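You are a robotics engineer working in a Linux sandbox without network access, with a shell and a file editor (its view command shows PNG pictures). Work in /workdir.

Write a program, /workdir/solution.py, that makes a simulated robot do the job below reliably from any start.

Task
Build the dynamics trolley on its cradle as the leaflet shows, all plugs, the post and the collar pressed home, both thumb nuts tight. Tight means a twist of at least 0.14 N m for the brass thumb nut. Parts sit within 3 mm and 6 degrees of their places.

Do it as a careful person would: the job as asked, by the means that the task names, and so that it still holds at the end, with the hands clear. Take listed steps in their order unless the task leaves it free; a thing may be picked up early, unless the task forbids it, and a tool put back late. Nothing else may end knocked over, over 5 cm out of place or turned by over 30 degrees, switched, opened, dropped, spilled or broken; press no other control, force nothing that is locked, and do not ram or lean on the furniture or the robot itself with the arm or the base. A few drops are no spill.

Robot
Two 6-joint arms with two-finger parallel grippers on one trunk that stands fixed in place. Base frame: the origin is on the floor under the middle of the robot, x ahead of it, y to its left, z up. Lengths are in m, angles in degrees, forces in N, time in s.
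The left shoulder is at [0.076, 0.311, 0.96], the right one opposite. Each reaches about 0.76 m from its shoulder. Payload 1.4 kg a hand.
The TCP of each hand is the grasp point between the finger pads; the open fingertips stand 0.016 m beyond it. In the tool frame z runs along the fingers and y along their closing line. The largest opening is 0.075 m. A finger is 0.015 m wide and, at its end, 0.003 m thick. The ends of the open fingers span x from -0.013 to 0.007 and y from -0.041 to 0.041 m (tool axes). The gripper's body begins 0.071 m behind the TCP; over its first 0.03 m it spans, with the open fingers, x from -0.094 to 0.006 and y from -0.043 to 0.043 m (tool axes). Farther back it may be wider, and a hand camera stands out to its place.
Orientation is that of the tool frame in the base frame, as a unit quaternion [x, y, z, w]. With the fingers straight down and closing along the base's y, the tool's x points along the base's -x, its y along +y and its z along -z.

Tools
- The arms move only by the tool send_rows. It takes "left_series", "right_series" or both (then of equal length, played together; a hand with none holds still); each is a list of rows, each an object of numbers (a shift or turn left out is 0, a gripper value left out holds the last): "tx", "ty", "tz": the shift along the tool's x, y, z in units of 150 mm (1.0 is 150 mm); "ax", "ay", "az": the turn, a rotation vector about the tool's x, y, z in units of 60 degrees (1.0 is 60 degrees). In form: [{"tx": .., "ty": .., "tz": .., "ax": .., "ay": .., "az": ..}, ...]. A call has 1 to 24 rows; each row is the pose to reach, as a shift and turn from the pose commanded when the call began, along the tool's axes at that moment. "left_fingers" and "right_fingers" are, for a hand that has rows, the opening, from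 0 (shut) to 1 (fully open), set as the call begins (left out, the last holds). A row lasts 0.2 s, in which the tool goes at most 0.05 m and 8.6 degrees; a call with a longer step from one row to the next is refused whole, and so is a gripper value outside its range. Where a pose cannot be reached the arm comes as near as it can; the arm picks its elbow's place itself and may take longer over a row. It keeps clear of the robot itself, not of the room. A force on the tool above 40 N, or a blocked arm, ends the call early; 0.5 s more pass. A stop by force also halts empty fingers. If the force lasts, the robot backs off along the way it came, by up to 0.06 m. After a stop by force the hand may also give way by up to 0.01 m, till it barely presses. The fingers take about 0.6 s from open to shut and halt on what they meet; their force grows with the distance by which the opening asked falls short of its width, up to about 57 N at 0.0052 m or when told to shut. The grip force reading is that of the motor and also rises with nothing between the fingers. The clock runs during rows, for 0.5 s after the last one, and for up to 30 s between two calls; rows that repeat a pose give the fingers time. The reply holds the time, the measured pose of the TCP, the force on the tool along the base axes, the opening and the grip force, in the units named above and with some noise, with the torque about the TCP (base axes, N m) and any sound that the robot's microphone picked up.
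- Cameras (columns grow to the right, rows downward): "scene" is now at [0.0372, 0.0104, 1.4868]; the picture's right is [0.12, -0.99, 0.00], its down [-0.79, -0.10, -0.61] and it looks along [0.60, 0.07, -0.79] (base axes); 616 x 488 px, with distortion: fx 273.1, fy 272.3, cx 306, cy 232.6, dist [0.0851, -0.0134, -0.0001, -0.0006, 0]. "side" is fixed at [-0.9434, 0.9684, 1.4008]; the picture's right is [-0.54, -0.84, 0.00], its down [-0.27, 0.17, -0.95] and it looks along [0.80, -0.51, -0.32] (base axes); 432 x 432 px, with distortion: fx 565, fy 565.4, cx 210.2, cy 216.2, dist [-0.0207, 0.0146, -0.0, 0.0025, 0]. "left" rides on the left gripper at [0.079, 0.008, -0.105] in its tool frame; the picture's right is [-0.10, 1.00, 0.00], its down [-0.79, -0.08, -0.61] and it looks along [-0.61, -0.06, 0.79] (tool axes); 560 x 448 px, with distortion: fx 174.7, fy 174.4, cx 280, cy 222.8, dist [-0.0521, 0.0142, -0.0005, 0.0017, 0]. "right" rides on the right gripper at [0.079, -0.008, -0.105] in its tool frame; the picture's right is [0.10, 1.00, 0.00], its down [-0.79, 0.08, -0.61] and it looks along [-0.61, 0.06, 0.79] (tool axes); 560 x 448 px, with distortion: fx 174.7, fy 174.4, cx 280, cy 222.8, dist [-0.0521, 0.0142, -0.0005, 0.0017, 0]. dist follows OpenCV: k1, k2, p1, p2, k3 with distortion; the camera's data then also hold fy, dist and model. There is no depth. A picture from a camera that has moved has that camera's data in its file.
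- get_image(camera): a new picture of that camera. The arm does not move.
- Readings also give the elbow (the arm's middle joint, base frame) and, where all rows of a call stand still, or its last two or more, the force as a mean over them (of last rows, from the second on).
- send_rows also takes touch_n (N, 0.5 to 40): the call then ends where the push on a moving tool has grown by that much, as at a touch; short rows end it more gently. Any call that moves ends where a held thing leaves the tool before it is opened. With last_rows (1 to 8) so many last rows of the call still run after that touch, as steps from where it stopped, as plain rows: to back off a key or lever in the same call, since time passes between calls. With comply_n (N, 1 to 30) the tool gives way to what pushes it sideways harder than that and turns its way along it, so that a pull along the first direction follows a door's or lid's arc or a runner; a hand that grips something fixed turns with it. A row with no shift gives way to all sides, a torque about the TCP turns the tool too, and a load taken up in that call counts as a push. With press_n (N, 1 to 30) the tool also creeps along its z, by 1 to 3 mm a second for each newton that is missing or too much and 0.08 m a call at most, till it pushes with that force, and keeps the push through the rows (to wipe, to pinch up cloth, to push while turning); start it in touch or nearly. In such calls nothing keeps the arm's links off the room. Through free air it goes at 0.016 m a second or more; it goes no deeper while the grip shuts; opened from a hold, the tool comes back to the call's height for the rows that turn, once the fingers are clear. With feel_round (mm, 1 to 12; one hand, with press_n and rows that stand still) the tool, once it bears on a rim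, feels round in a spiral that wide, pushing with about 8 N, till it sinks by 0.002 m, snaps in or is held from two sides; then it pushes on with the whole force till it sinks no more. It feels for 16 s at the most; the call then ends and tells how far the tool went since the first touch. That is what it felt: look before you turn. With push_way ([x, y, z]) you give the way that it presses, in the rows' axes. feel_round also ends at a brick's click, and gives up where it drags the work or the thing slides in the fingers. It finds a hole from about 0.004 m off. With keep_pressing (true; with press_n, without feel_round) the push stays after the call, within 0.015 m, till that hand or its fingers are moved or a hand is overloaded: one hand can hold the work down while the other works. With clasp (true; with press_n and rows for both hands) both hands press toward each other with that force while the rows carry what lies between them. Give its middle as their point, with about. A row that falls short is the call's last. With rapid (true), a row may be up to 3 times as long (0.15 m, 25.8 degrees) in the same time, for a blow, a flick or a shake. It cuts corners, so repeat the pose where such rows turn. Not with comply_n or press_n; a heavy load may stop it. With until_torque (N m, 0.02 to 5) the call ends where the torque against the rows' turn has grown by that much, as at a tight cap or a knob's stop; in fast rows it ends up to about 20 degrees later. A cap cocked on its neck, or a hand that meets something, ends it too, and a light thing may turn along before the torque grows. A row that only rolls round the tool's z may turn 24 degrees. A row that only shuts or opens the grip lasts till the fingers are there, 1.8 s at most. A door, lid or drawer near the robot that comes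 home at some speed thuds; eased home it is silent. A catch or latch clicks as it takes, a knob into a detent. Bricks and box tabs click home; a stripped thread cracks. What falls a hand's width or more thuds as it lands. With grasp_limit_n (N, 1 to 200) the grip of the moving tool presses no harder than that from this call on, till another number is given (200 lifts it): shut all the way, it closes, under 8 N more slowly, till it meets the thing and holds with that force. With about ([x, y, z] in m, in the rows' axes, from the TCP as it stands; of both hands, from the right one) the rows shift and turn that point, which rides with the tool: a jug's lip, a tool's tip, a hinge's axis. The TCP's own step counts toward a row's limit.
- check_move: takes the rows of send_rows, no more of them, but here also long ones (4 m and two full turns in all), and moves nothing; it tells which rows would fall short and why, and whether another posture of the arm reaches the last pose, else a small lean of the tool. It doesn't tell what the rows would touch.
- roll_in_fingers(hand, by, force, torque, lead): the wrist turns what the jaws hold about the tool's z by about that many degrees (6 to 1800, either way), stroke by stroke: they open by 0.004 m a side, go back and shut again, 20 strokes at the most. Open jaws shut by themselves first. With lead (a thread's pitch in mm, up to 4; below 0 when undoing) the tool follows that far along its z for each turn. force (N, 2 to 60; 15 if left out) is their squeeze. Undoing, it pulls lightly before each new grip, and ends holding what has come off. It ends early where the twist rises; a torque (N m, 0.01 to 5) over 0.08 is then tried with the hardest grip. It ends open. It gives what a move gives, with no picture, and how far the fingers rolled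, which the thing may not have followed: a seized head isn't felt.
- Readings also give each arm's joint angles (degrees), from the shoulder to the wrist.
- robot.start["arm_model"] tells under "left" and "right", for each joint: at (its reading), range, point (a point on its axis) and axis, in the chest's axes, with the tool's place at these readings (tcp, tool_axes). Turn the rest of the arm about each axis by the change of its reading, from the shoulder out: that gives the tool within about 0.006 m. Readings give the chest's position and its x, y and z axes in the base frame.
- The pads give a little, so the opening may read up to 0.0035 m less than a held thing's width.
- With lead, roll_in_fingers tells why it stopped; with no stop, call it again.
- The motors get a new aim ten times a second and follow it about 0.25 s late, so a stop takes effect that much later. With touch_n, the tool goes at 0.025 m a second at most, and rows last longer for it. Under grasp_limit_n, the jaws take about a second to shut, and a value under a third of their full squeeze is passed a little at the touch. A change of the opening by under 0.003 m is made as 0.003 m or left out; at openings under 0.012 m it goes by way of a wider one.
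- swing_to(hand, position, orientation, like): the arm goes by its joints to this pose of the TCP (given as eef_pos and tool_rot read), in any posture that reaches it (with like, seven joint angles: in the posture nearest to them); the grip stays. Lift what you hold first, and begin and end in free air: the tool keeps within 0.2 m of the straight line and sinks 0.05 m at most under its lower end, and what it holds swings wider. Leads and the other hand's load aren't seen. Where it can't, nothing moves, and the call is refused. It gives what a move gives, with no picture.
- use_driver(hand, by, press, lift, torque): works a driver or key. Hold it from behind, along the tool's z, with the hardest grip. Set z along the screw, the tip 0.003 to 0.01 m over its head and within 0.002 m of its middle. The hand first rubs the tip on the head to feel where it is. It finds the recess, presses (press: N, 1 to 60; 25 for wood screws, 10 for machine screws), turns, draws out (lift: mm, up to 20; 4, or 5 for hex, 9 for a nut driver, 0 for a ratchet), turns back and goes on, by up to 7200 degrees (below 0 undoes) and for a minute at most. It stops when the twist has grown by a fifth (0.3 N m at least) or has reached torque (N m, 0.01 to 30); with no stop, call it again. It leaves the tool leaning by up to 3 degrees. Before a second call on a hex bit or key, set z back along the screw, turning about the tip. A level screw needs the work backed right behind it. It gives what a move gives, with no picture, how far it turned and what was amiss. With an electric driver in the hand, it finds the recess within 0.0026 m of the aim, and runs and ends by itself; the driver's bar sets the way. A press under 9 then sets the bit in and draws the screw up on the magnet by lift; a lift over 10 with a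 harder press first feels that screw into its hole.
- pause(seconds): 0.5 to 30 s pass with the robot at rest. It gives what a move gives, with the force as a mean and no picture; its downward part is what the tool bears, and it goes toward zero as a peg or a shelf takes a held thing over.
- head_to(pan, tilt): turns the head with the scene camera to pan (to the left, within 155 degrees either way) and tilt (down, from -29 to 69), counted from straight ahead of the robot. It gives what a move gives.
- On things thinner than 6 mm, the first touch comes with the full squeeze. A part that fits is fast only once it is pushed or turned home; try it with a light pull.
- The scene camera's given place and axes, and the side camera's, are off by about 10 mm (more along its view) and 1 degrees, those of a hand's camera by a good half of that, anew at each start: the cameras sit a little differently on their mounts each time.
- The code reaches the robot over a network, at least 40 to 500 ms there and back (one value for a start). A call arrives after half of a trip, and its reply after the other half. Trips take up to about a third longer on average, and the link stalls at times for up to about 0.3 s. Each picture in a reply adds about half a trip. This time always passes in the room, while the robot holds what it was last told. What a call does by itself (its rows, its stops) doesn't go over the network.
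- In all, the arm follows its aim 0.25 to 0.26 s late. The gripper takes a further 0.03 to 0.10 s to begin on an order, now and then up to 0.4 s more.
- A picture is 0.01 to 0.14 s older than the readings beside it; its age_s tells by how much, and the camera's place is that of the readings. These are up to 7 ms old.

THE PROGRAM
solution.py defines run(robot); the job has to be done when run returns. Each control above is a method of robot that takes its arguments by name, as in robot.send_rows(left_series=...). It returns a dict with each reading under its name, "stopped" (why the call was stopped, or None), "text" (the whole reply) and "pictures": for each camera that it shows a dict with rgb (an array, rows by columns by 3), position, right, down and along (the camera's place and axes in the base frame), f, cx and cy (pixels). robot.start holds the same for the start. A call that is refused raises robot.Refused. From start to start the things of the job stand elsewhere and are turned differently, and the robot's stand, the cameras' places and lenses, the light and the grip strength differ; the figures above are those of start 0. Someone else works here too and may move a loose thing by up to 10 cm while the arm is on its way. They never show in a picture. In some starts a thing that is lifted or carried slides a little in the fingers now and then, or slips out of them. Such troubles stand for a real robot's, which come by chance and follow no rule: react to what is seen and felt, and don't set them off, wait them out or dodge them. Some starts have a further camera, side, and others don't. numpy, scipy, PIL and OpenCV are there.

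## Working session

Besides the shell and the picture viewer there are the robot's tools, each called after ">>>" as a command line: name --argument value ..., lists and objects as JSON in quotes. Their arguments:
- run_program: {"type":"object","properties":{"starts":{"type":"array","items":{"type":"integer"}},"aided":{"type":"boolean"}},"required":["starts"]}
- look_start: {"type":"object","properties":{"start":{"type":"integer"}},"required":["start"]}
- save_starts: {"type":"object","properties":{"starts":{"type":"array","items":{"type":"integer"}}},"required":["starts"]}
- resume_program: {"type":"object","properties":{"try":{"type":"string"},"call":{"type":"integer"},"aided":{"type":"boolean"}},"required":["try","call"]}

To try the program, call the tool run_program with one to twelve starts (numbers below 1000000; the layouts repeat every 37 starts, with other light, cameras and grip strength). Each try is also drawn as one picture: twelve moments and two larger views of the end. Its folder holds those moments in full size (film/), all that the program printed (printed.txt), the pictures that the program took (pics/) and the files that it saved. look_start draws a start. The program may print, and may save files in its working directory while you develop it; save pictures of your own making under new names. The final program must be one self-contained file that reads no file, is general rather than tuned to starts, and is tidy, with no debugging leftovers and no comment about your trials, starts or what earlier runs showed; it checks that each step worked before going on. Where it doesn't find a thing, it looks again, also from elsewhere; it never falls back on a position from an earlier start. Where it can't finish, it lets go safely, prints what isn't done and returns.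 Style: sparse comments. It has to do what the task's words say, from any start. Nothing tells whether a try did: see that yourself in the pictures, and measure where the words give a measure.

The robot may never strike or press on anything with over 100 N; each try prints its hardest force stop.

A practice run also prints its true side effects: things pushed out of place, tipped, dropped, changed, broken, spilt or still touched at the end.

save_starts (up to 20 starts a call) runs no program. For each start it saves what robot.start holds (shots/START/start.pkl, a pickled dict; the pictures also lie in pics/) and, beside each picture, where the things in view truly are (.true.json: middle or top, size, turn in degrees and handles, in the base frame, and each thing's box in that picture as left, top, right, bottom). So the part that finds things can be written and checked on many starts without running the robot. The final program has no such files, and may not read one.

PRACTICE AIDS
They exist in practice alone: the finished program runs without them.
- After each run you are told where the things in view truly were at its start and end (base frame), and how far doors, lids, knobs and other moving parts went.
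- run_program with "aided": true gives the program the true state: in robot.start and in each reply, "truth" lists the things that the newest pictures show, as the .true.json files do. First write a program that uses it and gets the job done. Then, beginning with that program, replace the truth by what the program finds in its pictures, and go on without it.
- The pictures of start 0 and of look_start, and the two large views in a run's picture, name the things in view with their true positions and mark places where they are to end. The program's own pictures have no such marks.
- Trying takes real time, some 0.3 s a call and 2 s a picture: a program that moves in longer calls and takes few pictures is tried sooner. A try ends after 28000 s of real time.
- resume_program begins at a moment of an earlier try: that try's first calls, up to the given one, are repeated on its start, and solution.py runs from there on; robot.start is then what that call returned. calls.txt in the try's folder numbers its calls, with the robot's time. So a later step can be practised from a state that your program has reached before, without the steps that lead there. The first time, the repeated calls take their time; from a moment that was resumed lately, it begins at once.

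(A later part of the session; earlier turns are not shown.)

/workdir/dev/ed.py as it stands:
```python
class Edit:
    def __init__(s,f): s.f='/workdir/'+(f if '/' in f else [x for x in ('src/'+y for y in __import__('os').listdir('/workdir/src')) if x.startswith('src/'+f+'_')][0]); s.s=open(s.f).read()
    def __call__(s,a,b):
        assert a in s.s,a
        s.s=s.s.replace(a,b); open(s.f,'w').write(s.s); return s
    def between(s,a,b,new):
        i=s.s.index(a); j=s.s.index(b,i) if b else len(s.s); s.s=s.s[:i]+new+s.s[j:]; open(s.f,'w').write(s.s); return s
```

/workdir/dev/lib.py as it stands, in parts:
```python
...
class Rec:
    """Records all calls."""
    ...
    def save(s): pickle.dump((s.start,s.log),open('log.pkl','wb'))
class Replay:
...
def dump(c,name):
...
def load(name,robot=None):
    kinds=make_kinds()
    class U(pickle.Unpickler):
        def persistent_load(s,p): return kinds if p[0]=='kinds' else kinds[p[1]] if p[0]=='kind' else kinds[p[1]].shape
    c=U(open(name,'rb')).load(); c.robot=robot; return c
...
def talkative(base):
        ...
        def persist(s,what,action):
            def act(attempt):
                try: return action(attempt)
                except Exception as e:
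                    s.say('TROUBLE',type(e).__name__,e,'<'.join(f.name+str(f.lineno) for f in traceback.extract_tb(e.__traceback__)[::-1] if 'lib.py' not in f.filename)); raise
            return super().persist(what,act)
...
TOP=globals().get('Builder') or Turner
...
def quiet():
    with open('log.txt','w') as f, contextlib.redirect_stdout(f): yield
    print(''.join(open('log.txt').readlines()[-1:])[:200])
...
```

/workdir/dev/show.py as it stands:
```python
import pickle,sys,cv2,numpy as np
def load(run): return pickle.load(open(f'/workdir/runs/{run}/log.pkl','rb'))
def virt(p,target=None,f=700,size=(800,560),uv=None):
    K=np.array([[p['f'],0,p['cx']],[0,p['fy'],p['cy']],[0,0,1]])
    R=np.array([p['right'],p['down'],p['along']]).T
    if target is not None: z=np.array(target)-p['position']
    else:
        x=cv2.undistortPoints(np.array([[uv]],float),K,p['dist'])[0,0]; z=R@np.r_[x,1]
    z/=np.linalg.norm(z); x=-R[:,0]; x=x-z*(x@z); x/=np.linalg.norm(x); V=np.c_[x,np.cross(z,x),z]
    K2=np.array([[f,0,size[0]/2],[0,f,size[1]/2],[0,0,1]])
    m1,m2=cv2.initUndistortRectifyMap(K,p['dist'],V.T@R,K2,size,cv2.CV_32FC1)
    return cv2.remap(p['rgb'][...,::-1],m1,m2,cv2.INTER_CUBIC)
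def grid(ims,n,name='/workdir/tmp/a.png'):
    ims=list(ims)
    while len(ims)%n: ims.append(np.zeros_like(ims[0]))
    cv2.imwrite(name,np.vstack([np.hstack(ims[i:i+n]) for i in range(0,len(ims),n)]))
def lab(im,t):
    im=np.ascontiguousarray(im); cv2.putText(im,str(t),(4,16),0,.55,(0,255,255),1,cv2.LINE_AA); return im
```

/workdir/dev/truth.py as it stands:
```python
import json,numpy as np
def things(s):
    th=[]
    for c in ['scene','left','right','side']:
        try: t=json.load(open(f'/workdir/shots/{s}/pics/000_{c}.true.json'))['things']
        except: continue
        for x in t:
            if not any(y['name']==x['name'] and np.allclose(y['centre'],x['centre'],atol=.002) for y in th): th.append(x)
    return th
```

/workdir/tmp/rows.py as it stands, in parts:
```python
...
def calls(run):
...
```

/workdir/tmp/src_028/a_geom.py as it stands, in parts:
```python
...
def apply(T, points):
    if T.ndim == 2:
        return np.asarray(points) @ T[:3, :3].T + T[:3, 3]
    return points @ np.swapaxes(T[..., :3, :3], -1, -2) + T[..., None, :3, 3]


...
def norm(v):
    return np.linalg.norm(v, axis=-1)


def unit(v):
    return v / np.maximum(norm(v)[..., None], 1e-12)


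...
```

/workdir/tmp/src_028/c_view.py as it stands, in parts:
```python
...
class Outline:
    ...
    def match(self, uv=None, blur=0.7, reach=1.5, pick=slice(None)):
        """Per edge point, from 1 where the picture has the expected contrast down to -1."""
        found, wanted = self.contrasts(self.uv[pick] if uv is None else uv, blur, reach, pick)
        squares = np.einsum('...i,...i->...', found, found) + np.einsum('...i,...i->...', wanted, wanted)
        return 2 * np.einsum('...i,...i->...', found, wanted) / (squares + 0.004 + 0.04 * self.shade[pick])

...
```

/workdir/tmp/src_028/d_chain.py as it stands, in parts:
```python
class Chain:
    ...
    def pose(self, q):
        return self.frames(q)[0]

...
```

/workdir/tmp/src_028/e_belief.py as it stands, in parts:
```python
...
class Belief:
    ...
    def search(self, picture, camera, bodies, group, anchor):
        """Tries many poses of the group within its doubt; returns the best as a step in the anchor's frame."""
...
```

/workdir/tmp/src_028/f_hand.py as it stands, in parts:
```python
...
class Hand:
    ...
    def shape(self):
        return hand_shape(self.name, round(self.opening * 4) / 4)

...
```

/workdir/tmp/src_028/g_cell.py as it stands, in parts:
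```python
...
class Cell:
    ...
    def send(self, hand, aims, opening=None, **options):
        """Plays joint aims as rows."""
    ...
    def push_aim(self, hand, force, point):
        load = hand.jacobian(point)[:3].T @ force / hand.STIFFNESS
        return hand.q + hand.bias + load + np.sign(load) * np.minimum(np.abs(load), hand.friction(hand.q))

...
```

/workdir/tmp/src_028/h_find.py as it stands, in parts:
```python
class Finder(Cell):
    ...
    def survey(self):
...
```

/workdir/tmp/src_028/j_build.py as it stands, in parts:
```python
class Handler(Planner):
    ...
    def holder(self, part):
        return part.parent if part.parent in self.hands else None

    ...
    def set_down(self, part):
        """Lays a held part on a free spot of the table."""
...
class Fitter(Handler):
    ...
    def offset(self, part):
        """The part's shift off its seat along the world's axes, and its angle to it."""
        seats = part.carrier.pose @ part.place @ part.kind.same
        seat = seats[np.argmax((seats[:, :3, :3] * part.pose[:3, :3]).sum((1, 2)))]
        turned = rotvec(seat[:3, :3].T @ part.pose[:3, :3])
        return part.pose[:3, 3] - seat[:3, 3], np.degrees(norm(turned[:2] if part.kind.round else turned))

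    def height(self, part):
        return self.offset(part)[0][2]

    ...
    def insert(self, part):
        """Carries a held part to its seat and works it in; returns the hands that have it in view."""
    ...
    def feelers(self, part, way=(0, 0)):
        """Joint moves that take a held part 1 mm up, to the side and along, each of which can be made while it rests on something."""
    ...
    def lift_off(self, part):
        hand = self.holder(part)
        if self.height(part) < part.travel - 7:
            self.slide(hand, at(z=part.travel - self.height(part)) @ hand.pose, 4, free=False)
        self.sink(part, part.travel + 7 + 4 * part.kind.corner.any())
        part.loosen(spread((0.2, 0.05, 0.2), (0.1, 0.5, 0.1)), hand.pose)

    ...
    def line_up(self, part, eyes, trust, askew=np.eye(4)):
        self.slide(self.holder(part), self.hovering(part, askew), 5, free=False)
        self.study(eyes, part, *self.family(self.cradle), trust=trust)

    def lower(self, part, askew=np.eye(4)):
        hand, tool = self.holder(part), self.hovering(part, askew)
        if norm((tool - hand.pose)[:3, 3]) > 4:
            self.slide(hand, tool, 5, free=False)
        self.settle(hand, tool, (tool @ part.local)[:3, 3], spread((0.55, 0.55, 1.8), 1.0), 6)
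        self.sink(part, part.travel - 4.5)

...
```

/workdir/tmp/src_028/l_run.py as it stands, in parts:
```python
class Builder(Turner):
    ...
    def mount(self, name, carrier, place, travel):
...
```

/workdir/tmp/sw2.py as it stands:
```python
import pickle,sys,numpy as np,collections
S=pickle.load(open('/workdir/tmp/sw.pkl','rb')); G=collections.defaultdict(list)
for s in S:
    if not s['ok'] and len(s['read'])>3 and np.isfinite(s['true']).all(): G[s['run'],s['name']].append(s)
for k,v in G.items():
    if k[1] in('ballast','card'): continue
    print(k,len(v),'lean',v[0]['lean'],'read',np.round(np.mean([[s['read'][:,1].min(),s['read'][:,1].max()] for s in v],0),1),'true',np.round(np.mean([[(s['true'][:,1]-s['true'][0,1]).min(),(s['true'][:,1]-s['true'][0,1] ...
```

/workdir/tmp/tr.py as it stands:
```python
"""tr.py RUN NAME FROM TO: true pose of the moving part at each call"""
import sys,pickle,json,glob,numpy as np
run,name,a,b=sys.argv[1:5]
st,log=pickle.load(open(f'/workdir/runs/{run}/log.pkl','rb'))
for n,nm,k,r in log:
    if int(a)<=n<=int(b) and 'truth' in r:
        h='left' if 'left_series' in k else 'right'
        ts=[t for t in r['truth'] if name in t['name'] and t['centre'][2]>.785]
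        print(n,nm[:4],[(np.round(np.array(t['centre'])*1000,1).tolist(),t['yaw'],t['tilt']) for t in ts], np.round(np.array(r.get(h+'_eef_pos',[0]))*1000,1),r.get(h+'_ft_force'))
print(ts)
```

```bash
cd /workdir && cat > tmp/slim.py <<'E'
"""slim.py RUN: writes logs without pictures"""
import sys,glob,pickle,os
for d in sorted(glob.glob(f'/workdir/runs/{sys.argv[1]}_*')):
    if os.path.exists(d+'/log.pkl') and not os.path.exists(d+'/slim.pkl'):
        st,log=pickle.load(open(d+'/log.pkl','rb'))
        pickle.dump({n:(nm,k,{a:b for a,b in r.items() if a!='pictures'}) for n,nm,k,r in log},open(d+'/slim.pkl','wb')); del log
E
python3 tmp/slim.py 028; cat > tmp/fp.py <<'E'
"""fp.py RUN: first pecks: believed and true offsets (radial, tangential)"""
import sys,re,glob,pickle,numpy as np,collections
NAMES={'wheel set':'wheel set','ballast block':'ballast','trolley deck':'deck','brass mass':'brass mass','red mass':'red mass','timing card':'card','axle keeper':'keeper','brass thumb nut':'nut','mass post':'post','grip collar':'collar','card clip':'clip','red buffer':'buffer'}
out=[]
for d in sorted(sum((glob.glob(f'/workdir/runs/{r}_*/slim.pkl') for r in sys.argv[1:] if r[0]!='-'),[])):
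    L=pickle.load(open(d,'rb')); d=d[:-9]; pend=[]; first=True; cur=None
    def T(i,name,near):
        ts=[t for t in L[i][2].get('truth',[]) if NAMES.get(t['name'])==name]
        return min((np.array(t['centre'])*1000 for t in ts),key=lambda c:np.linalg.norm(c-near)) if ts else np.full(3,np.nan)
    for l in open(d+'/log.txt'):
        m=re.match(r'#(\d+)',l)
        if not m: continue
        n=int(m[1])
        if ' PLAN ' in l: first=True
        m=re.search(r' (ready|sunk) \[(.*?)\]',l)
        if m and first:
            v=np.array(m[2].split(),float)
            if m[1]=='ready': cur=[n,v]
            elif cur and len(cur)==2: cur+=[n,v]
        m=re.search(r'ENTER (.*?) (True|False) .*lean (\d+)',l)
        if m:
            if first and cur: pend.append((m[1],m[2]=='True',int(m[3]),*cur))
            first=False; cur=None; e=n
        if ' DONE ' in l or 'STROKES' in l:
            for name,ok,lean,a,va,b,vb in pend:
                h='left' if 'left_series' in L[b][1] else 'right'; P=np.array(L[b][2][h+'_eef_pos'])*1000
                near=T(e,name,np.array(L[e][2][h+'_eef_pos'])*1000 if h+'_eef_pos' in L[e][2] else T(b,name,P))
                last=T(n,name,near)
                if not np.linalg.norm((last-near)[:2])<6: last=near
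                o=P[:2]-(60,300 if h=='left' else -300); o/=np.linalg.norm(o); A=np.array([o,(-o[1],o[0])])*[[1],[1 if h=='left' else -1]]
                out.append((d.split('start')[1],name,h[0],ok,lean,A@va[:2],A@vb[:2],A@(T(a,name,P)-last)[:2],A@(T(b,name,P)-last)[:2]))
            pend=[]
np.set_printoptions(precision=1,suppress=True)
G=collections.defaultdict(list)
for r in out:
    if np.isfinite(r[-1]).all():
        if '-v' in sys.argv: print(*r[:5],'bel',r[6],'true',r[8],'vis',r[7]-r[5])
        if r[1] not in('ballast','card','wheel set'): G[r[1]].append(r); G['ALL'].append(r); G['hand '+r[2]].append(r)
for k,v in G.items():
    f=lambda x:f'{np.median(x,0)}±{1.48*np.median(abs(x-np.median(x,0)),0)} rms{np.sqrt((x**2).mean(0))}'
    print(k,len(v),f'ok {np.mean([r[3] for r in v]):.2f}','bel',f(np.array([r[6] for r in v])),'true',f(np.array([r[8] for r in v])),'vis',f(np.array([r[7]-r[5] for r in v])))
E
python3 tmp/fp.py 028
```

```text
keeper 18 ok 0.33 bel [ 0.1 -0.1]±[1.1 0.2] rms[1.1 0.4] true [ 0.6 -0.3]±[0.9 2. ] rms[1.2 1.7] vis [ 0.5 -0.4]±[1.  2.3] rms[1.  1.8]
ALL 105 ok 0.55 bel [-0.3  0. ]±[0.8 0.4] rms[1.5 0.5] true [ 0.  -0.5]±[1.2 1.2] rms[1.6 1.4] vis [ 0.1 -0.8]±[1.  1.3] rms[1.1 1.4]
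hand l 30 ok 0.63 bel [-0.7 -0.1]±[0.5 0.4] rms[0.9 0.4] true [0. 0.]±[1.2 0.6] rms[1.1 1. ] vis [ 0.4 -0.4]±[0.7 1.1] rms[1.  1.1]
hand r 75 ok 0.52 bel [-0.2  0.1]±[0.8 0.4] rms[1.6 0.5] true [ 0.  -0.8]±[1.2 1.1] rms[1.8 1.5] vis [-0.2 -1. ]±[1.  1.4] rms[1.2 1.5]
buffer 9 ok 0.44 bel [-0.2  0. ]±[0.6 0.3] rms[0.8 0.5] true [0.3 0.4]±[1.3 1.9] rms[1.2 1.7] vis [-0.4 -0. ]±[1.3 1.6] rms[0.9 1.6]
deck 8 ok 0.88 bel [-0.7  0.1]±[0.3 0.4] rms[0.9 0.5] true [-0.1 -0.6]±[0.6 0.5] rms[0.8 0.7] vis [ 0.1 -0.7]±[1.2 0.6] rms[1. 1.]
nut 16 ok 0.38 bel [0. 0.]±[1.  0.4] rms[2.7 0.6] true [ 1. -1.]±[1.7 1.6] rms[2.6 1.8] vis [ 0.3 -1.4]±[1.2 1.2] rms[1.3 1.8]
post 9 ok 0.78 bel [-0.4  0.2]±[0.3 0.3] rms[0.7 0.3] true [ 0.  -0.2]±[0.8 0.4] rms[1.8 1. ] vis [ 0.1 -0.5]±[0.7 0.8] rms[1.7 1. ]
brass mass 17 ok 0.82 bel [-0.4  0.2]±[0.6 0.3] rms[1.  0.4] true [-0.8 -0.6]±[0.9 0.9] rms[1.2 1. ] vis [-0.1 -0.9]±[1.1 0.8] rms[1.  1.2]
red mass 8 ok 0.62 bel [-0.7  0.1]±[0.5 0.3] rms[1.9 0.3] true [-1.1 -0.9]±[0.9 0.5] rms[2.5 1.1] vis [-0.4 -0.9]±[0.7 1.2] rms[1.1 1.1]
clip 9 ok 0.67 bel [-0.2  0.2]±[0.8 0.4] rms[1.1 0.4] true [0. 0.]±[0.2 0.2] rms[1.3 1.3] vis [-0.  -0.3]±[0.9 0.7] rms[0.8 1.1]
collar 11 ok 0.27 bel [-0.4  0.1]±[1.1 0.4] rms[1.1 0.6] true [-0.8 -1.2]±[1. 1.] rms[1.1 1.4] vis [-0.5 -1.1]±[0.9 1.4] rms[1.  1.4]
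```

```bash
cd /workdir
cat > tmp/e2.py <<'E'
from ed import Edit
e=Edit('dev/lib.py')
e("r=getattr(s.robot,name)(**k); s.n+=1; s.log.append((s.n,name,k,r)); s.t=r.get('time_s',s.t)",
  "r=getattr(s.robot,name)(**k); s.n+=1; s.t=r.get('time_s',s.t)\n            with open('calls.pkl','ab') as fh: pickle.dump((s.n,name,k,{a:b for a,b in r.items() if a!='pictures'}),fh)\n            if r.get('pictures'):\n                os.makedirs('raw',exist_ok=True); pickle.dump(r,open(f'raw/{s.n:04d}.pkl','wb'))")
e("    def save(s): pickle.dump((s.start,s.log),open('log.pkl','wb'))","    def save(s): pickle.dump(s.start,open('start.pkl','wb'))\ndef calls(d):\n    out={}\n    with open(d+'/calls.pkl','rb') as f, contextlib.suppress(EOFError):\n        while 1: n,*r=pickle.load(f); out[n]=r\n    return out")
E
PYTHONPATH=dev python3 tmp/e2.py; cat > solution.py <<'E'
import sys; sys.path.insert(0,'/workdir/dev')
from lib import *
Dev=talkative(TOP)
def trial(c,part,eyes):
    hand=c.holder(part); r=c.robot; out=[]
    outward=unit((part.pose[:3,3]-hand.chain.points[0])*(1,1,0)); side=np.cross(EZ,outward)
    c.line_up(part,eyes,1); seen=part.local
    def note(tag,lead):
        ts=[np.array(t['centre'])*1000 for t in r.last_truth if NAMES.get(t['name'])==part.name]
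        t=min(ts,key=lambda t:norm(t-part.middle))-apply(part.carrier.pose@part.place,part.shape.centre); o=c.offset(part)
        out.append((part.name,tag,lead,side@o[0],outward@o[0],o[0][2]-part.travel,o[1],side@t,outward@t,t[2]-part.travel,side@hand.force,hand.force[2]))
    for tag,force,sign in (('d2',2,1),('d0.5',0.5,-1),('tap',0,1),('d1',1,1)):
        part.local=at(*-sign*4.2*outward@hand.pose[:3,:3])@seen
        c.lower(part); note(tag,0)
        moves,ways=c.feelers(part); start=place=side@c.offset(part)[0]; j0=moves[1]*np.sign(ways[0]@side[:2])
        if tag=='tap':
            for k,goal in enumerate((1.2,2.4,3.6,-1.2,-2.4,-3.6,0)):
                o=c.offset(part)[0]; q=hand.q; up=q+moves[0]*(part.travel+2.5-o[2]); over=up+j0*(goal-side@o); down=over-moves[0]*10.5
                aims=hand.lead([up,over,over,(over+down)/2,down]); c.send(hand,aims+aims[-1:]); note(tag,goal)
        else:
            bearing=c.push_aim(hand,-force*EZ,part.pose[:3,3])
            for way in (sign,-sign):
                lead=place+2.5*way
                while way*place<7.5 and abs(lead-place)<28 and c.height(part)>part.travel-6.5:
                    lead+=way*2.5; aim=bearing+(lead-start)*j0
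                    c.send(hand,[(hand.aim+aim)/2,aim]); place=side@c.offset(part)[0]; note(tag,lead)
        c.lift_off(part); part.local=seen
    pickle.dump(out,open(part.name+'.pkl','wb'))
def run(robot):
    r=Rec(robot); c=Dev(r)
    with quiet():
        try:
            c.persist('survey',lambda a:c.survey())
            peck=c.peck
            def first(part,eyes):
                if not hasattr(part,'did'): part.did=1; trial(c,part,eyes); raise KeyboardInterrupt
                return peck(part,eyes)
            c.peck=first
            for k in (6,8):
                try: c.mount(*STEPS[k])
                except KeyboardInterrupt:
                    if k==6: c.set_down(c.current)
        except Exception: traceback.print_exc(file=sys.stdout)
    r.save()
E
```

```text
(no output)
```

>>> run_program --starts '[42,41,57,67]' --aided true

```text
start 42: the program ran to its end; ended at 344 s after 211 calls; force stops 0; side effects: tr nut0 is still touched; picture: runs/029_start42/film.png
truly, at the start (base frame, m): wheel set middle [0.398, 0.3, 0.785], turned -75.0 degrees; wheel set middle [0.418, 0.225, 0.785], turned -75.0 degrees; ballast block middle [0.508, 0.313, 0.772], turned -75.0 degrees; trolley deck middle [0.586, 0.272, 0.779], turned -75.0 degrees; brass mass middle [0.481, -0.326, 0.776], turned -179.0 degrees; brass mass middle [0.482, -0.406, 0.776], turned -179.0 degrees; red mass middle [0.484, -0.486, 0.777], turned -179.0 degrees; timing card middle [0.617, -0.404, 0.789], turned -89.0 degrees; axle keeper middle [0.41, 0.139, 0.764], turned -75.0 degrees; brass thumb nut middle [0.406, -0.323, 0.769], turned -179.0 degrees; axle keeper middle [0.314, 0.338, 0.749], turned -138.0 degrees; brass thumb nut middle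 [0.407, -0.388, 0.769], turned -179.0 degrees; mass post middle [0.409, -0.493, 0.778], turned -179.0 degrees; grip collar middle [0.408, -0.443, 0.769], turned -179.0 degrees; card clip middle [0.551, -0.32, 0.773], turned -89.0 degrees; red buffer middle [0.554, -0.48, 0.766], turned -89.0 degrees
truly, at the end (base frame, m): wheel set middle [0.398, 0.3, 0.785], turned -75.0 degrees; wheel set middle [0.418, 0.225, 0.785], turned -75.0 degrees; ballast block middle [0.508, 0.313, 0.772], turned -75.0 degrees; trolley deck middle [0.586, 0.272, 0.779], turned -75.0 degrees; brass mass middle [0.481, -0.326, 0.776], turned -179.0 degrees; brass mass middle [0.482, -0.406, 0.776], turned -179.0 degrees; red mass middle [0.484, -0.486, 0.777], turned -179.0 degrees; timing card middle [0.617, -0.404, 0.789], turned -89.0 degrees; axle keeper middle [0.41, 0.139, 0.764], turned -75.0 degrees; brass thumb nut middle [0.544, -0.056, 0.832], turned -152.0 degrees; axle keeper middle [0.314, 0.338, 0.749], turned -138.0 degrees; brass thumb nut middle [0.407, -0.388, 0.769], turned -179.0 degrees; mass post middle [0.409, -0.493, 0.778], turned -179.0 degrees; grip collar middle [0.408, -0.443, 0.769], turned -179.0 degrees; card clip middle [0.551, -0.32, 0.773], turned -89.0 degrees; red buffer middle [0.352, -0.214, 0.749], turned -66.0 degrees
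#211 344s   sunk [3.9 -8.6 11.6]1 T[1.7 -5.6 7.5]/4 F[0 1 -2]

start 41: the program ran to its end; ended at 350 s after 210 calls; force stops 0; side effects: tr nut0 is still touched; picture: runs/029_start41/film.png
truly, at the start (base frame, m): wheel set middle [0.376, 0.345, 0.785], turned -95.0 degrees; wheel set middle [0.369, 0.267, 0.785], turned -95.0 degrees; ballast block middle [0.484, 0.32, 0.772], turned -95.0 degrees; trolley deck middle [0.544, 0.255, 0.779], turned -95.0 degrees; brass mass middle [0.362, -0.297, 0.776], turned -174.0 degrees; brass mass middle [0.37, -0.376, 0.776], turned -174.0 degrees; red mass middle [0.379, -0.456, 0.777], turned -174.0 degrees; timing card middle [0.505, -0.362, 0.789], turned -84.0 degrees; axle keeper middle [0.333, 0.189, 0.764], turned -95.0 degrees; brass thumb nut middle [0.287, -0.3, 0.769], turned -174.0 degrees; axle keeper middle [0.393, 0.184, 0.764], turned -95.0 degrees; brass thumb nut middle [0.294, -0.365, 0.769], turned -174.0 degrees; mass post middle [0.305, -0.469, 0.778], turned -174.0 degrees; grip collar middle [0.3, -0.419, 0.769], turned -174.0 degrees; card clip middle [0.431, -0.284, 0.773], turned -84.0 degrees; red buffer middle [0.448, -0.443, 0.766], turned -84.0 degrees
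truly, at the end (base frame, m): wheel set middle [0.376, 0.345, 0.785], turned -95.0 degrees; wheel set middle [0.369, 0.267, 0.785], turned -95.0 degrees; ballast block middle [0.484, 0.32, 0.772], turned -95.0 degrees; trolley deck middle [0.544, 0.255, 0.779], turned -95.0 degrees; brass mass middle [0.362, -0.297, 0.776], turned -174.0 degrees; brass mass middle [0.37, -0.377, 0.776], turned -174.0 degrees; red mass middle [0.379, -0.456, 0.777], turned -174.0 degrees; timing card middle [0.505, -0.362, 0.789], turned -84.0 degrees; axle keeper middle [0.333, 0.189, 0.764], turned -95.0 degrees; brass thumb nut middle [0.451, -0.007, 0.833], turned -32.0 degrees; axle keeper middle [0.393, 0.184, 0.764], turned -95.0 degrees; brass thumb nut middle [0.294, -0.365, 0.769], turned -174.0 degrees; mass post middle [0.305, -0.469, 0.778], turned -174.0 degrees; grip collar middle [0.3, -0.419, 0.769], turned -174.0 degrees; card clip middle [0.431, -0.284, 0.773], turned -84.0 degrees; red buffer middle [0.254, -0.183, 0.749], turned -26.0 degrees
#210 350s   sunk [10.7 -11.5 10.6]1 T[11.8 -7.8 8.7]/1 F[5 4 -2]

start 57: the program ran to its end; ended at 336 s after 246 calls; force stops 0; side effects: tr nut0 is still touched; picture: runs/029_start57/film.png
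truly, at the start (base frame, m): wheel set middle [0.392, 0.447, 0.785], turned -92.0 degrees; wheel set middle [0.389, 0.369, 0.785], turned -92.0 degrees; ballast block middle [0.501, 0.428, 0.772], turned -92.0 degrees; trolley deck middle [0.564, 0.365, 0.779], turned -92.0 degrees; brass mass middle [0.485, -0.193, 0.776], turned -178.0 degrees; brass mass middle [0.487, -0.273, 0.776], turned -178.0 degrees; red mass middle [0.489, -0.353, 0.777], turned -178.0 degrees; timing card middle [0.622, -0.269, 0.789], turned -88.0 degrees; axle keeper middle [0.356, 0.29, 0.764], turned -92.0 degrees; brass thumb nut middle [0.41, -0.19, 0.769], turned -178.0 degrees; axle keeper middle [0.312, 0.482, 0.749], turned -96.0 degrees; brass thumb nut middle [0.411, -0.255, 0.769], turned -178.0 degrees; mass post middle [0.414, -0.36, 0.778], turned -178.0 degrees; grip collar middle [0.413, -0.31, 0.769], turned -178.0 degrees; card clip middle [0.555, -0.186, 0.773], turned -88.0 degrees; red buffer middle [0.559, -0.345, 0.766], turned -88.0 degrees
truly, at the end (base frame, m): wheel set middle [0.392, 0.447, 0.785], turned -92.0 degrees; wheel set middle [0.389, 0.369, 0.785], turned -92.0 degrees; ballast block middle [0.501, 0.428, 0.772], turned -92.0 degrees; trolley deck middle [0.564, 0.365, 0.779], turned -92.0 degrees; brass mass middle [0.485, -0.193, 0.776], turned -178.0 degrees; brass mass middle [0.487, -0.273, 0.776], turned -178.0 degrees; red mass middle [0.489, -0.353, 0.777], turned -178.0 degrees; timing card middle [0.622, -0.269, 0.789], turned -88.0 degrees; axle keeper middle [0.356, 0.29, 0.764], turned -92.0 degrees; brass thumb nut middle [0.535, 0.109, 0.829], turned -177.0 degrees; axle keeper middle [0.312, 0.482, 0.749], turned -96.0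 degrees; brass thumb nut middle [0.411, -0.255, 0.769], turned -178.0 degrees; mass post middle [0.414, -0.36, 0.778], turned -178.0 degrees; grip collar middle [0.413, -0.31, 0.769], turned -178.0 degrees; card clip middle [0.555, -0.186, 0.773], turned -88.0 degrees; red buffer middle [0.356, -0.069, 0.749], turned -68.0 degrees
#246 336s   sunk [-2.5 3.3 9.7]2 T[-6.8 5.4 4.7]/5 F[-2 0 -2]

start 67: the program ran to its end; ended at 316 s after 239 calls; force stops 0; side effects: tr nut0 is still touched; picture: runs/029_start67/film.png
truly, at the start (base frame, m): wheel set middle [0.491, 0.499, 0.785], turned -91.0 degrees; wheel set middle [0.491, 0.421, 0.785], turned -91.0 degrees; ballast block middle [0.601, 0.483, 0.772], turned -91.0 degrees; trolley deck middle [0.666, 0.422, 0.779], turned -91.0 degrees; brass mass middle [0.493, -0.138, 0.776], turned -171.0 degrees; brass mass middle [0.506, -0.217, 0.776], turned -171.0 degrees; red mass middle [0.519, -0.296, 0.777], turned -171.0 degrees; timing card middle [0.639, -0.195, 0.789], turned -81.0 degrees; axle keeper middle [0.46, 0.341, 0.764], turned -91.0 degrees; brass thumb nut middle [0.418, -0.145, 0.769], turned -171.0 degrees; axle keeper middle [0.473, 0.27, 0.749], turned 29.0 degrees; brass thumb nut middle [0.428, -0.209, 0.769], turned -171.0 degrees; mass post middle [0.445, -0.313, 0.778], turned -171.0 degrees; grip collar middle [0.437, -0.264, 0.769], turned -171.0 degrees; card clip middle [0.561, -0.122, 0.773], turned -81.0 degrees; red buffer middle [0.587, -0.279, 0.766], turned -81.0 degrees
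truly, at the end (base frame, m): wheel set middle [0.491, 0.499, 0.785], turned -91.0 degrees; wheel set middle [0.491, 0.421, 0.785], turned -91.0 degrees; ballast block middle [0.601, 0.483, 0.772], turned -91.0 degrees; trolley deck middle [0.666, 0.422, 0.779], turned -91.0 degrees; brass mass middle [0.493, -0.138, 0.776], turned -171.0 degrees; brass mass middle [0.506, -0.217, 0.776], turned -171.0 degrees; red mass middle [0.519, -0.296, 0.777], turned -171.0 degrees; timing card middle [0.639, -0.195, 0.789], turned -81.0 degrees; axle keeper middle [0.46, 0.341, 0.764], turned -91.0 degrees; brass thumb nut middle [0.594, 0.158, 0.831], turned -104.0 degrees; axle keeper middle [0.473, 0.27, 0.749], turned 29.0 degrees; brass thumb nut middle [0.429, -0.209, 0.769], turned -171.0 degrees; mass post middle [0.445, -0.313, 0.778], turned -171.0 degrees; grip collar middle [0.437, -0.264, 0.769], turned -171.0 degrees; card clip middle [0.561, -0.122, 0.773], turned -81.0 degrees; red buffer middle [0.413, -0.038, 0.756], turned -159.0 degrees
#239 316s   sunk [0.4 8.1 7.7]2 T[2.7 7.5 6.6]/5 F[2 0 -2]
```

```bash
cd /workdir && cat > tmp/x1.py <<'E'
import pickle,glob,sys,itertools,numpy as np
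for f in sorted(glob.glob(f'/workdir/runs/{sys.argv[1]}_*/buffer.pkl')+glob.glob(f'/workdir/runs/{sys.argv[1]}_*/nut.pkl')):
    R=pickle.load(open(f,'rb')); print(f[-22:])
    for tag,g in itertools.groupby(R,lambda r:r[1]):
        g=list(g); t0=g[0][7]-g[0][3]
        if tag=='tap': print(' ',tag,' '.join(f'{r[2]:.1f}:{r[3]:.1f}/{r[7]-t0:.1f}(r{r[4]:.1f} z{r[5]:.1f}/{r[9]:.0f})' for r in g))
        else: print(' ',tag,f'z{g[0][5]:.1f}>{g[-1][5]:.1f} r{g[0][8]:.0f}>{g[-1][8]:.0f}',' '.join(f'{r[2]:.0f}:{r[3]:.1f}/{r[7]-t0:.0f}' for r in g[::2]+g[-1:]))
E
python3 tmp/x1.py 029
```

```text
029_start41/buffer.pkl
  d2 z-0.2>-0.7 r2>2 0:-0.0/-0 7:2.5/-0 12:4.3/2 17:5.5/3 3:4.9/5 -2:4.0/5 -7:3.0/4 -12:-0.4/1 -17:-5.8/-4 -19:-7.9/-6
  d0.5 z-0.7>-0.2 r-6>-6 0:-0.5/-0 -8:-2.8/-1 -13:-6.7/-5 -4:-5.7/-7 1:-1.5/-3 6:2.6/1 11:7.4/7 13:8.8/8
  tap 0.0:0.3/0.3(r0.1 z-0.5/0) 1.2:1.5/0.3(r-0.0 z-0.5/0) 2.4:2.0/0.3(r-0.1 z-0.6/0) 3.6:2.5/0.3(r-0.0 z-0.5/0) -1.2:-0.7/-0.7(r-0.1 z-0.7/0) -2.4:-2.6/-2.9(r-0.0 z-0.2/0) -3.6:-2.9/-2.9(r0.0 z-0.3/0) 0.0:-0.6/-2.9(r-0.0 z-0.5/0)
  d1 z-0.4>-0.3 r4>4 0:-0.5/-1 7:0.2/-1 12:5.5/5 17:10.1/9 3:7.4/9 -2:6.4/9 -7:-0.3/3 -12:-5.2/-2 -15:-7.5/-5
ns/029_start41/nut.pkl
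  d2 z2.2>1.9 r3>3 0:-0.6/-1 7:2.9/-1 12:3.9/-1 17:7.0/2 5:6.7/5 -0:6.1/5 -5:5.5/5 -10:4.0/4 -15:-9.5/-11 -15:-9.5/-11
  d0.5 z2.3>3.4 r-5>-5 0:-0.0/-0 -8:-2.7/-0 -13:-10.6/-8 -3:-7.6/-8 2:-5.4/-6 7:0.1/-1 12:2.1/1 14:8.0/6
  tap 0.0:0.6/0.6(r2.2 z3.3/2) 1.2:1.0/-0.8(r2.3 z3.1/2) 2.4:2.8/-0.8(r2.2 z3.4/2) 3.6:2.9/-0.8(r2.3 z3.4/2) -1.2:-0.1/-0.8(r2.5 z3.1/2) -2.4:-0.4/-0.8(r2.5 z2.9/2) -3.6:-0.6/-0.8(r2.6 z2.9/2) 0.0:-0.2/-0.8(r2.7 z3.0/2)
  d1 z3.4>2.5 r4>4 0:-0.2/-0 7:3.1/2 12:9.1/8 2:6.0/8 -3:5.4/7 -8:1.4/4 -13:-3.5/-1 -18:-7.1/-4 -21:-15.6/-14
029_start42/buffer.pkl
  d2 z-1.8>-2.2 r1>1 0:0.0/0 8:0.6/0 13:1.3/0 18:6.6/5 23:8.0/6 0:3.5/6 -5:2.7/6 -10:1.6/5 -15:-0.3/4 -20:-4.2/0 -22:-10.0/-6
  d0.5 z-1.7>-0.7 r-7>-8 0:0.3/0 -7:-2.9/0 -12:-7.6/-4 -0:-3.8/-4 5:-1.3/-2 10:4.0/3 15:9.6/10 15:9.6/10
  tap 0.0:0.1/0.1(r-0.6 z-1.4/0) 1.2:2.7/-0.1(r-0.2 z-1.7/0) 2.4:1.7/0.1(r-0.7 z-1.6/0) 3.6:3.8/1.1(r-0.5 z-1.6/0) -1.2:-1.5/-1.1(r-0.4 z-1.8/0) -2.4:-2.1/-2.0(r-0.5 z-1.8/0) -3.6:-2.5/-2.0(r0.1 z-2.0/0) 0.0:0.9/-2.0(r0.3 z-2.0/0)
  d1 z-1.5>-1.0 r1>1 0:0.2/0 8:1.0/0 13:3.8/3 18:8.3/7 1:4.1/7 -4:2.5/6 -9:-2.1/1 -14:-6.1/-3 -17:-10.0/-7
ns/029_start42/nut.pkl
  d2 z2.2>2.2 r1>1 0:0.7/1 8:1.5/1 13:5.1/4 18:8.6/7 1:4.8/8 -4:4.1/8 -9:2.9/7 -14:2.1/6 -19:-2.7/1 -24:-5.5/-2 -26:-8.5/-5
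  d0.5 z2.7>5.3 r-5>-6 0:0.6/1 -7:-2.9/1 -12:-6.7/-3 -5:-6.3/-5 0:-4.3/-4 5:-3.6/-4 10:-2.5/-4 15:8.4/8 15:8.4/8
  tap 0.0:-0.2/-0.2(r1.5 z2.7/2) 1.2:2.3/0.7(r1.9 z2.3/2) 2.4:2.6/0.7(r2.2 z2.5/2) 3.6:3.9/0.7(r2.5 z2.4/2) -1.2:-0.1/0.7(r3.1 z2.5/2) -2.4:-0.3/0.7(r3.3 z2.6/2) -3.6:-0.1/0.2(r3.4 z2.6/2) 0.0:0.1/0.2(r3.6 z2.6/2)
  d1 z3.0>4.0 r0>-1 0:0.1/0 8:3.3/0 13:3.9/0 5:7.3/7 0:6.2/7 -5:5.5/7 -10:-0.2/0 -15:-9.1/-9 -15:-9.1/-9
029_start57/buffer.pkl
  d2 z-0.6>-0.9 r2>0 0:0.3/0 8:4.2/0 13:5.5/1 18:6.7/2 23:10.4/5 3:5.3/5 -2:4.5/5 -7:3.8/5 -12:3.1/4 -17:-5.4/-5 -22:-10.9/-10 -22:-10.9/-10
  d0.5 z-0.7>0.7 r-8>-8 0:0.6/1 -7:-2.9/1 -12:-5.8/-2 -5:-6.0/-6 0:-2.0/-2 5:-0.9/-0 10:6.6/6 15:7.8/7 15:7.8/7
  tap 0.0:0.3/0.3(r-0.1 z-0.6/-0) 1.2:1.4/-0.2(r0.9 z-0.8/-0) 2.4:2.8/-0.2(r0.9 z-1.3/-0) 3.6:3.8/-0.2(r1.0 z-0.6/-0) -1.2:-1.6/-1.5(r1.0 z-0.6/-0) -2.4:-1.8/-1.9(r2.2 z-0.6/-0) -3.6:-2.0/-1.9(r2.4 z-1.1/-0) 0.0:0.9/-1.9(r2.5 z-0.9/-0)
  d1 z-0.7>-0.3 r0>1 0:0.7/1 8:2.7/3 13:6.9/6 5:7.0/10 0:6.0/10 -5:5.0/10 -10:0.9/5 -15:-6.1/-2 -20:-13.6/-10 -20:-13.6/-10
ns/029_start57/nut.pkl
  d2 z0.9>-3.3 r2>-3 0:0.6/1 8:5.1/1 13:5.6/1 18:6.9/1 23:7.3/1 3:3.1/1 -2:2.3/2 -7:1.5/2 -12:0.8/1 -17:-3.5/-3 -22:-14.1/-14 -22:-14.1/-14
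  d0.5 z-1.6>0.0 r-11>-11 0:-0.3/-0 -8:-4.2/-1 -13:-7.9/-4 -0:-3.9/-5 5:-2.9/-4 10:-1.0/-2 15:0.0/-2 20:0.4/-2 25:1.1/-2 30:1.5/-2 30:1.5/-2
  tap 0.0:0.4/0.4(r1.0 z2.2/2) 1.2:1.6/0.5(r2.2 z1.9/2) 2.4:4.1/0.5(r2.3 z2.2/2) 3.6:2.2/0.5(r2.7 z1.9/2) -1.2:-0.5/-0.2(r3.0 z2.1/2) -2.4:-1.1/-0.3(r1.8 z2.0/2) -3.6:-1.3/-0.3(r2.0 z2.0/2) 0.0:0.9/-0.3(r2.0 z2.1/2)
  d1 z3.4>1.4 r3>-2 0:-1.1/-1 6:1.5/-1 11:2.0/-0 16:3.7/-0 21:14.4/12 7:10.9/13 2:10.2/13 -3:8.5/12 -8:7.5/12 -13:3.7/8 -18:3.8/8 -23:3.0/8 -28:1.3/8 -28:1.3/8
029_start67/buffer.pkl
  d2 z-1.1>-1.6 r1>2 0:-0.8/-1 7:2.8/-1 12:3.3/-1 17:6.5/3 3:3.7/3 -2:2.9/3 -7:2.3/3 -12:1.5/3 -17:0.0/1 -20:-8.4/-7
  d0.5 z-0.7>-0.2 r-8>-8 0:-0.3/-0 -8:-3.5/-0 -13:-9.1/-6 -2:-5.5/-6 3:-0.9/-2 8:3.7/3 13:7.6/7 13:7.6/7
  tap 0.0:0.0/0.0(r-0.3 z-0.3/1) 1.2:2.8/0.0(r0.1 z-0.3/1) 2.4:1.4/0.0(r0.3 z-0.6/1) 3.6:3.5/-0.0(r2.5 z-0.7/1) -1.2:-1.8/-1.4(r2.1 z-0.7/1) -2.4:-3.2/-3.1(r1.6 z-0.8/1) -3.6:-3.1/-3.1(r1.5 z-0.8/1) 0.0:-0.3/-3.1(r1.6 z-0.6/1)
  d1 z-0.4>-0.2 r3>3 0:0.9/1 8:1.4/1 13:5.3/6 4:5.2/9 -1:4.8/8 -6:4.1/8 -11:-2.1/2 -16:-6.9/-2 -19:-8.9/-4
ns/029_start67/nut.pkl
  d2 z1.4>-2.2 r3>1 0:0.3/0 8:1.1/0 13:3.3/2 18:4.6/2 5:7.6/10 -0:6.6/10 -5:6.5/10 -10:5.5/10 -15:4.7/9 -20:4.4/9 -25:4.3/9 -25:4.3/9
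  d0.5 z1.6>2.2 r-7>-8 0:0.4/0 -7:-3.1/0 -12:-4.7/-1 -3:-6.6/-7 2:-4.5/-6 7:-3.5/-5 12:-2.8/-5 17:-2.4/-5 22:-1.6/-4 25:20.7/20
  tap 0.0:-0.2/-0.2(r-0.2 z0.9/2) 1.2:1.9/0.1(r-0.1 z0.6/2) 2.4:3.3/0.1(r0.3 z0.6/2) 3.6:3.5/0.1(r0.6 z0.7/2) -1.2:0.0/0.1(r0.6 z0.7/2) -2.4:-0.9/-0.9(r0.8 z0.7/2) -3.6:-1.8/-1.8(r1.0 z0.5/2) 0.0:1.4/-1.8(r0.5 z0.5/2)
  d1 z0.8>0.3 r1>1 0:0.1/0 8:1.5/0 13:6.7/6 18:12.5/12 5:8.7/11 -0:8.3/11 -5:6.9/11 -10:6.5/11 -15:6.0/10 -20:5.6/10 -23:5.5/10
```

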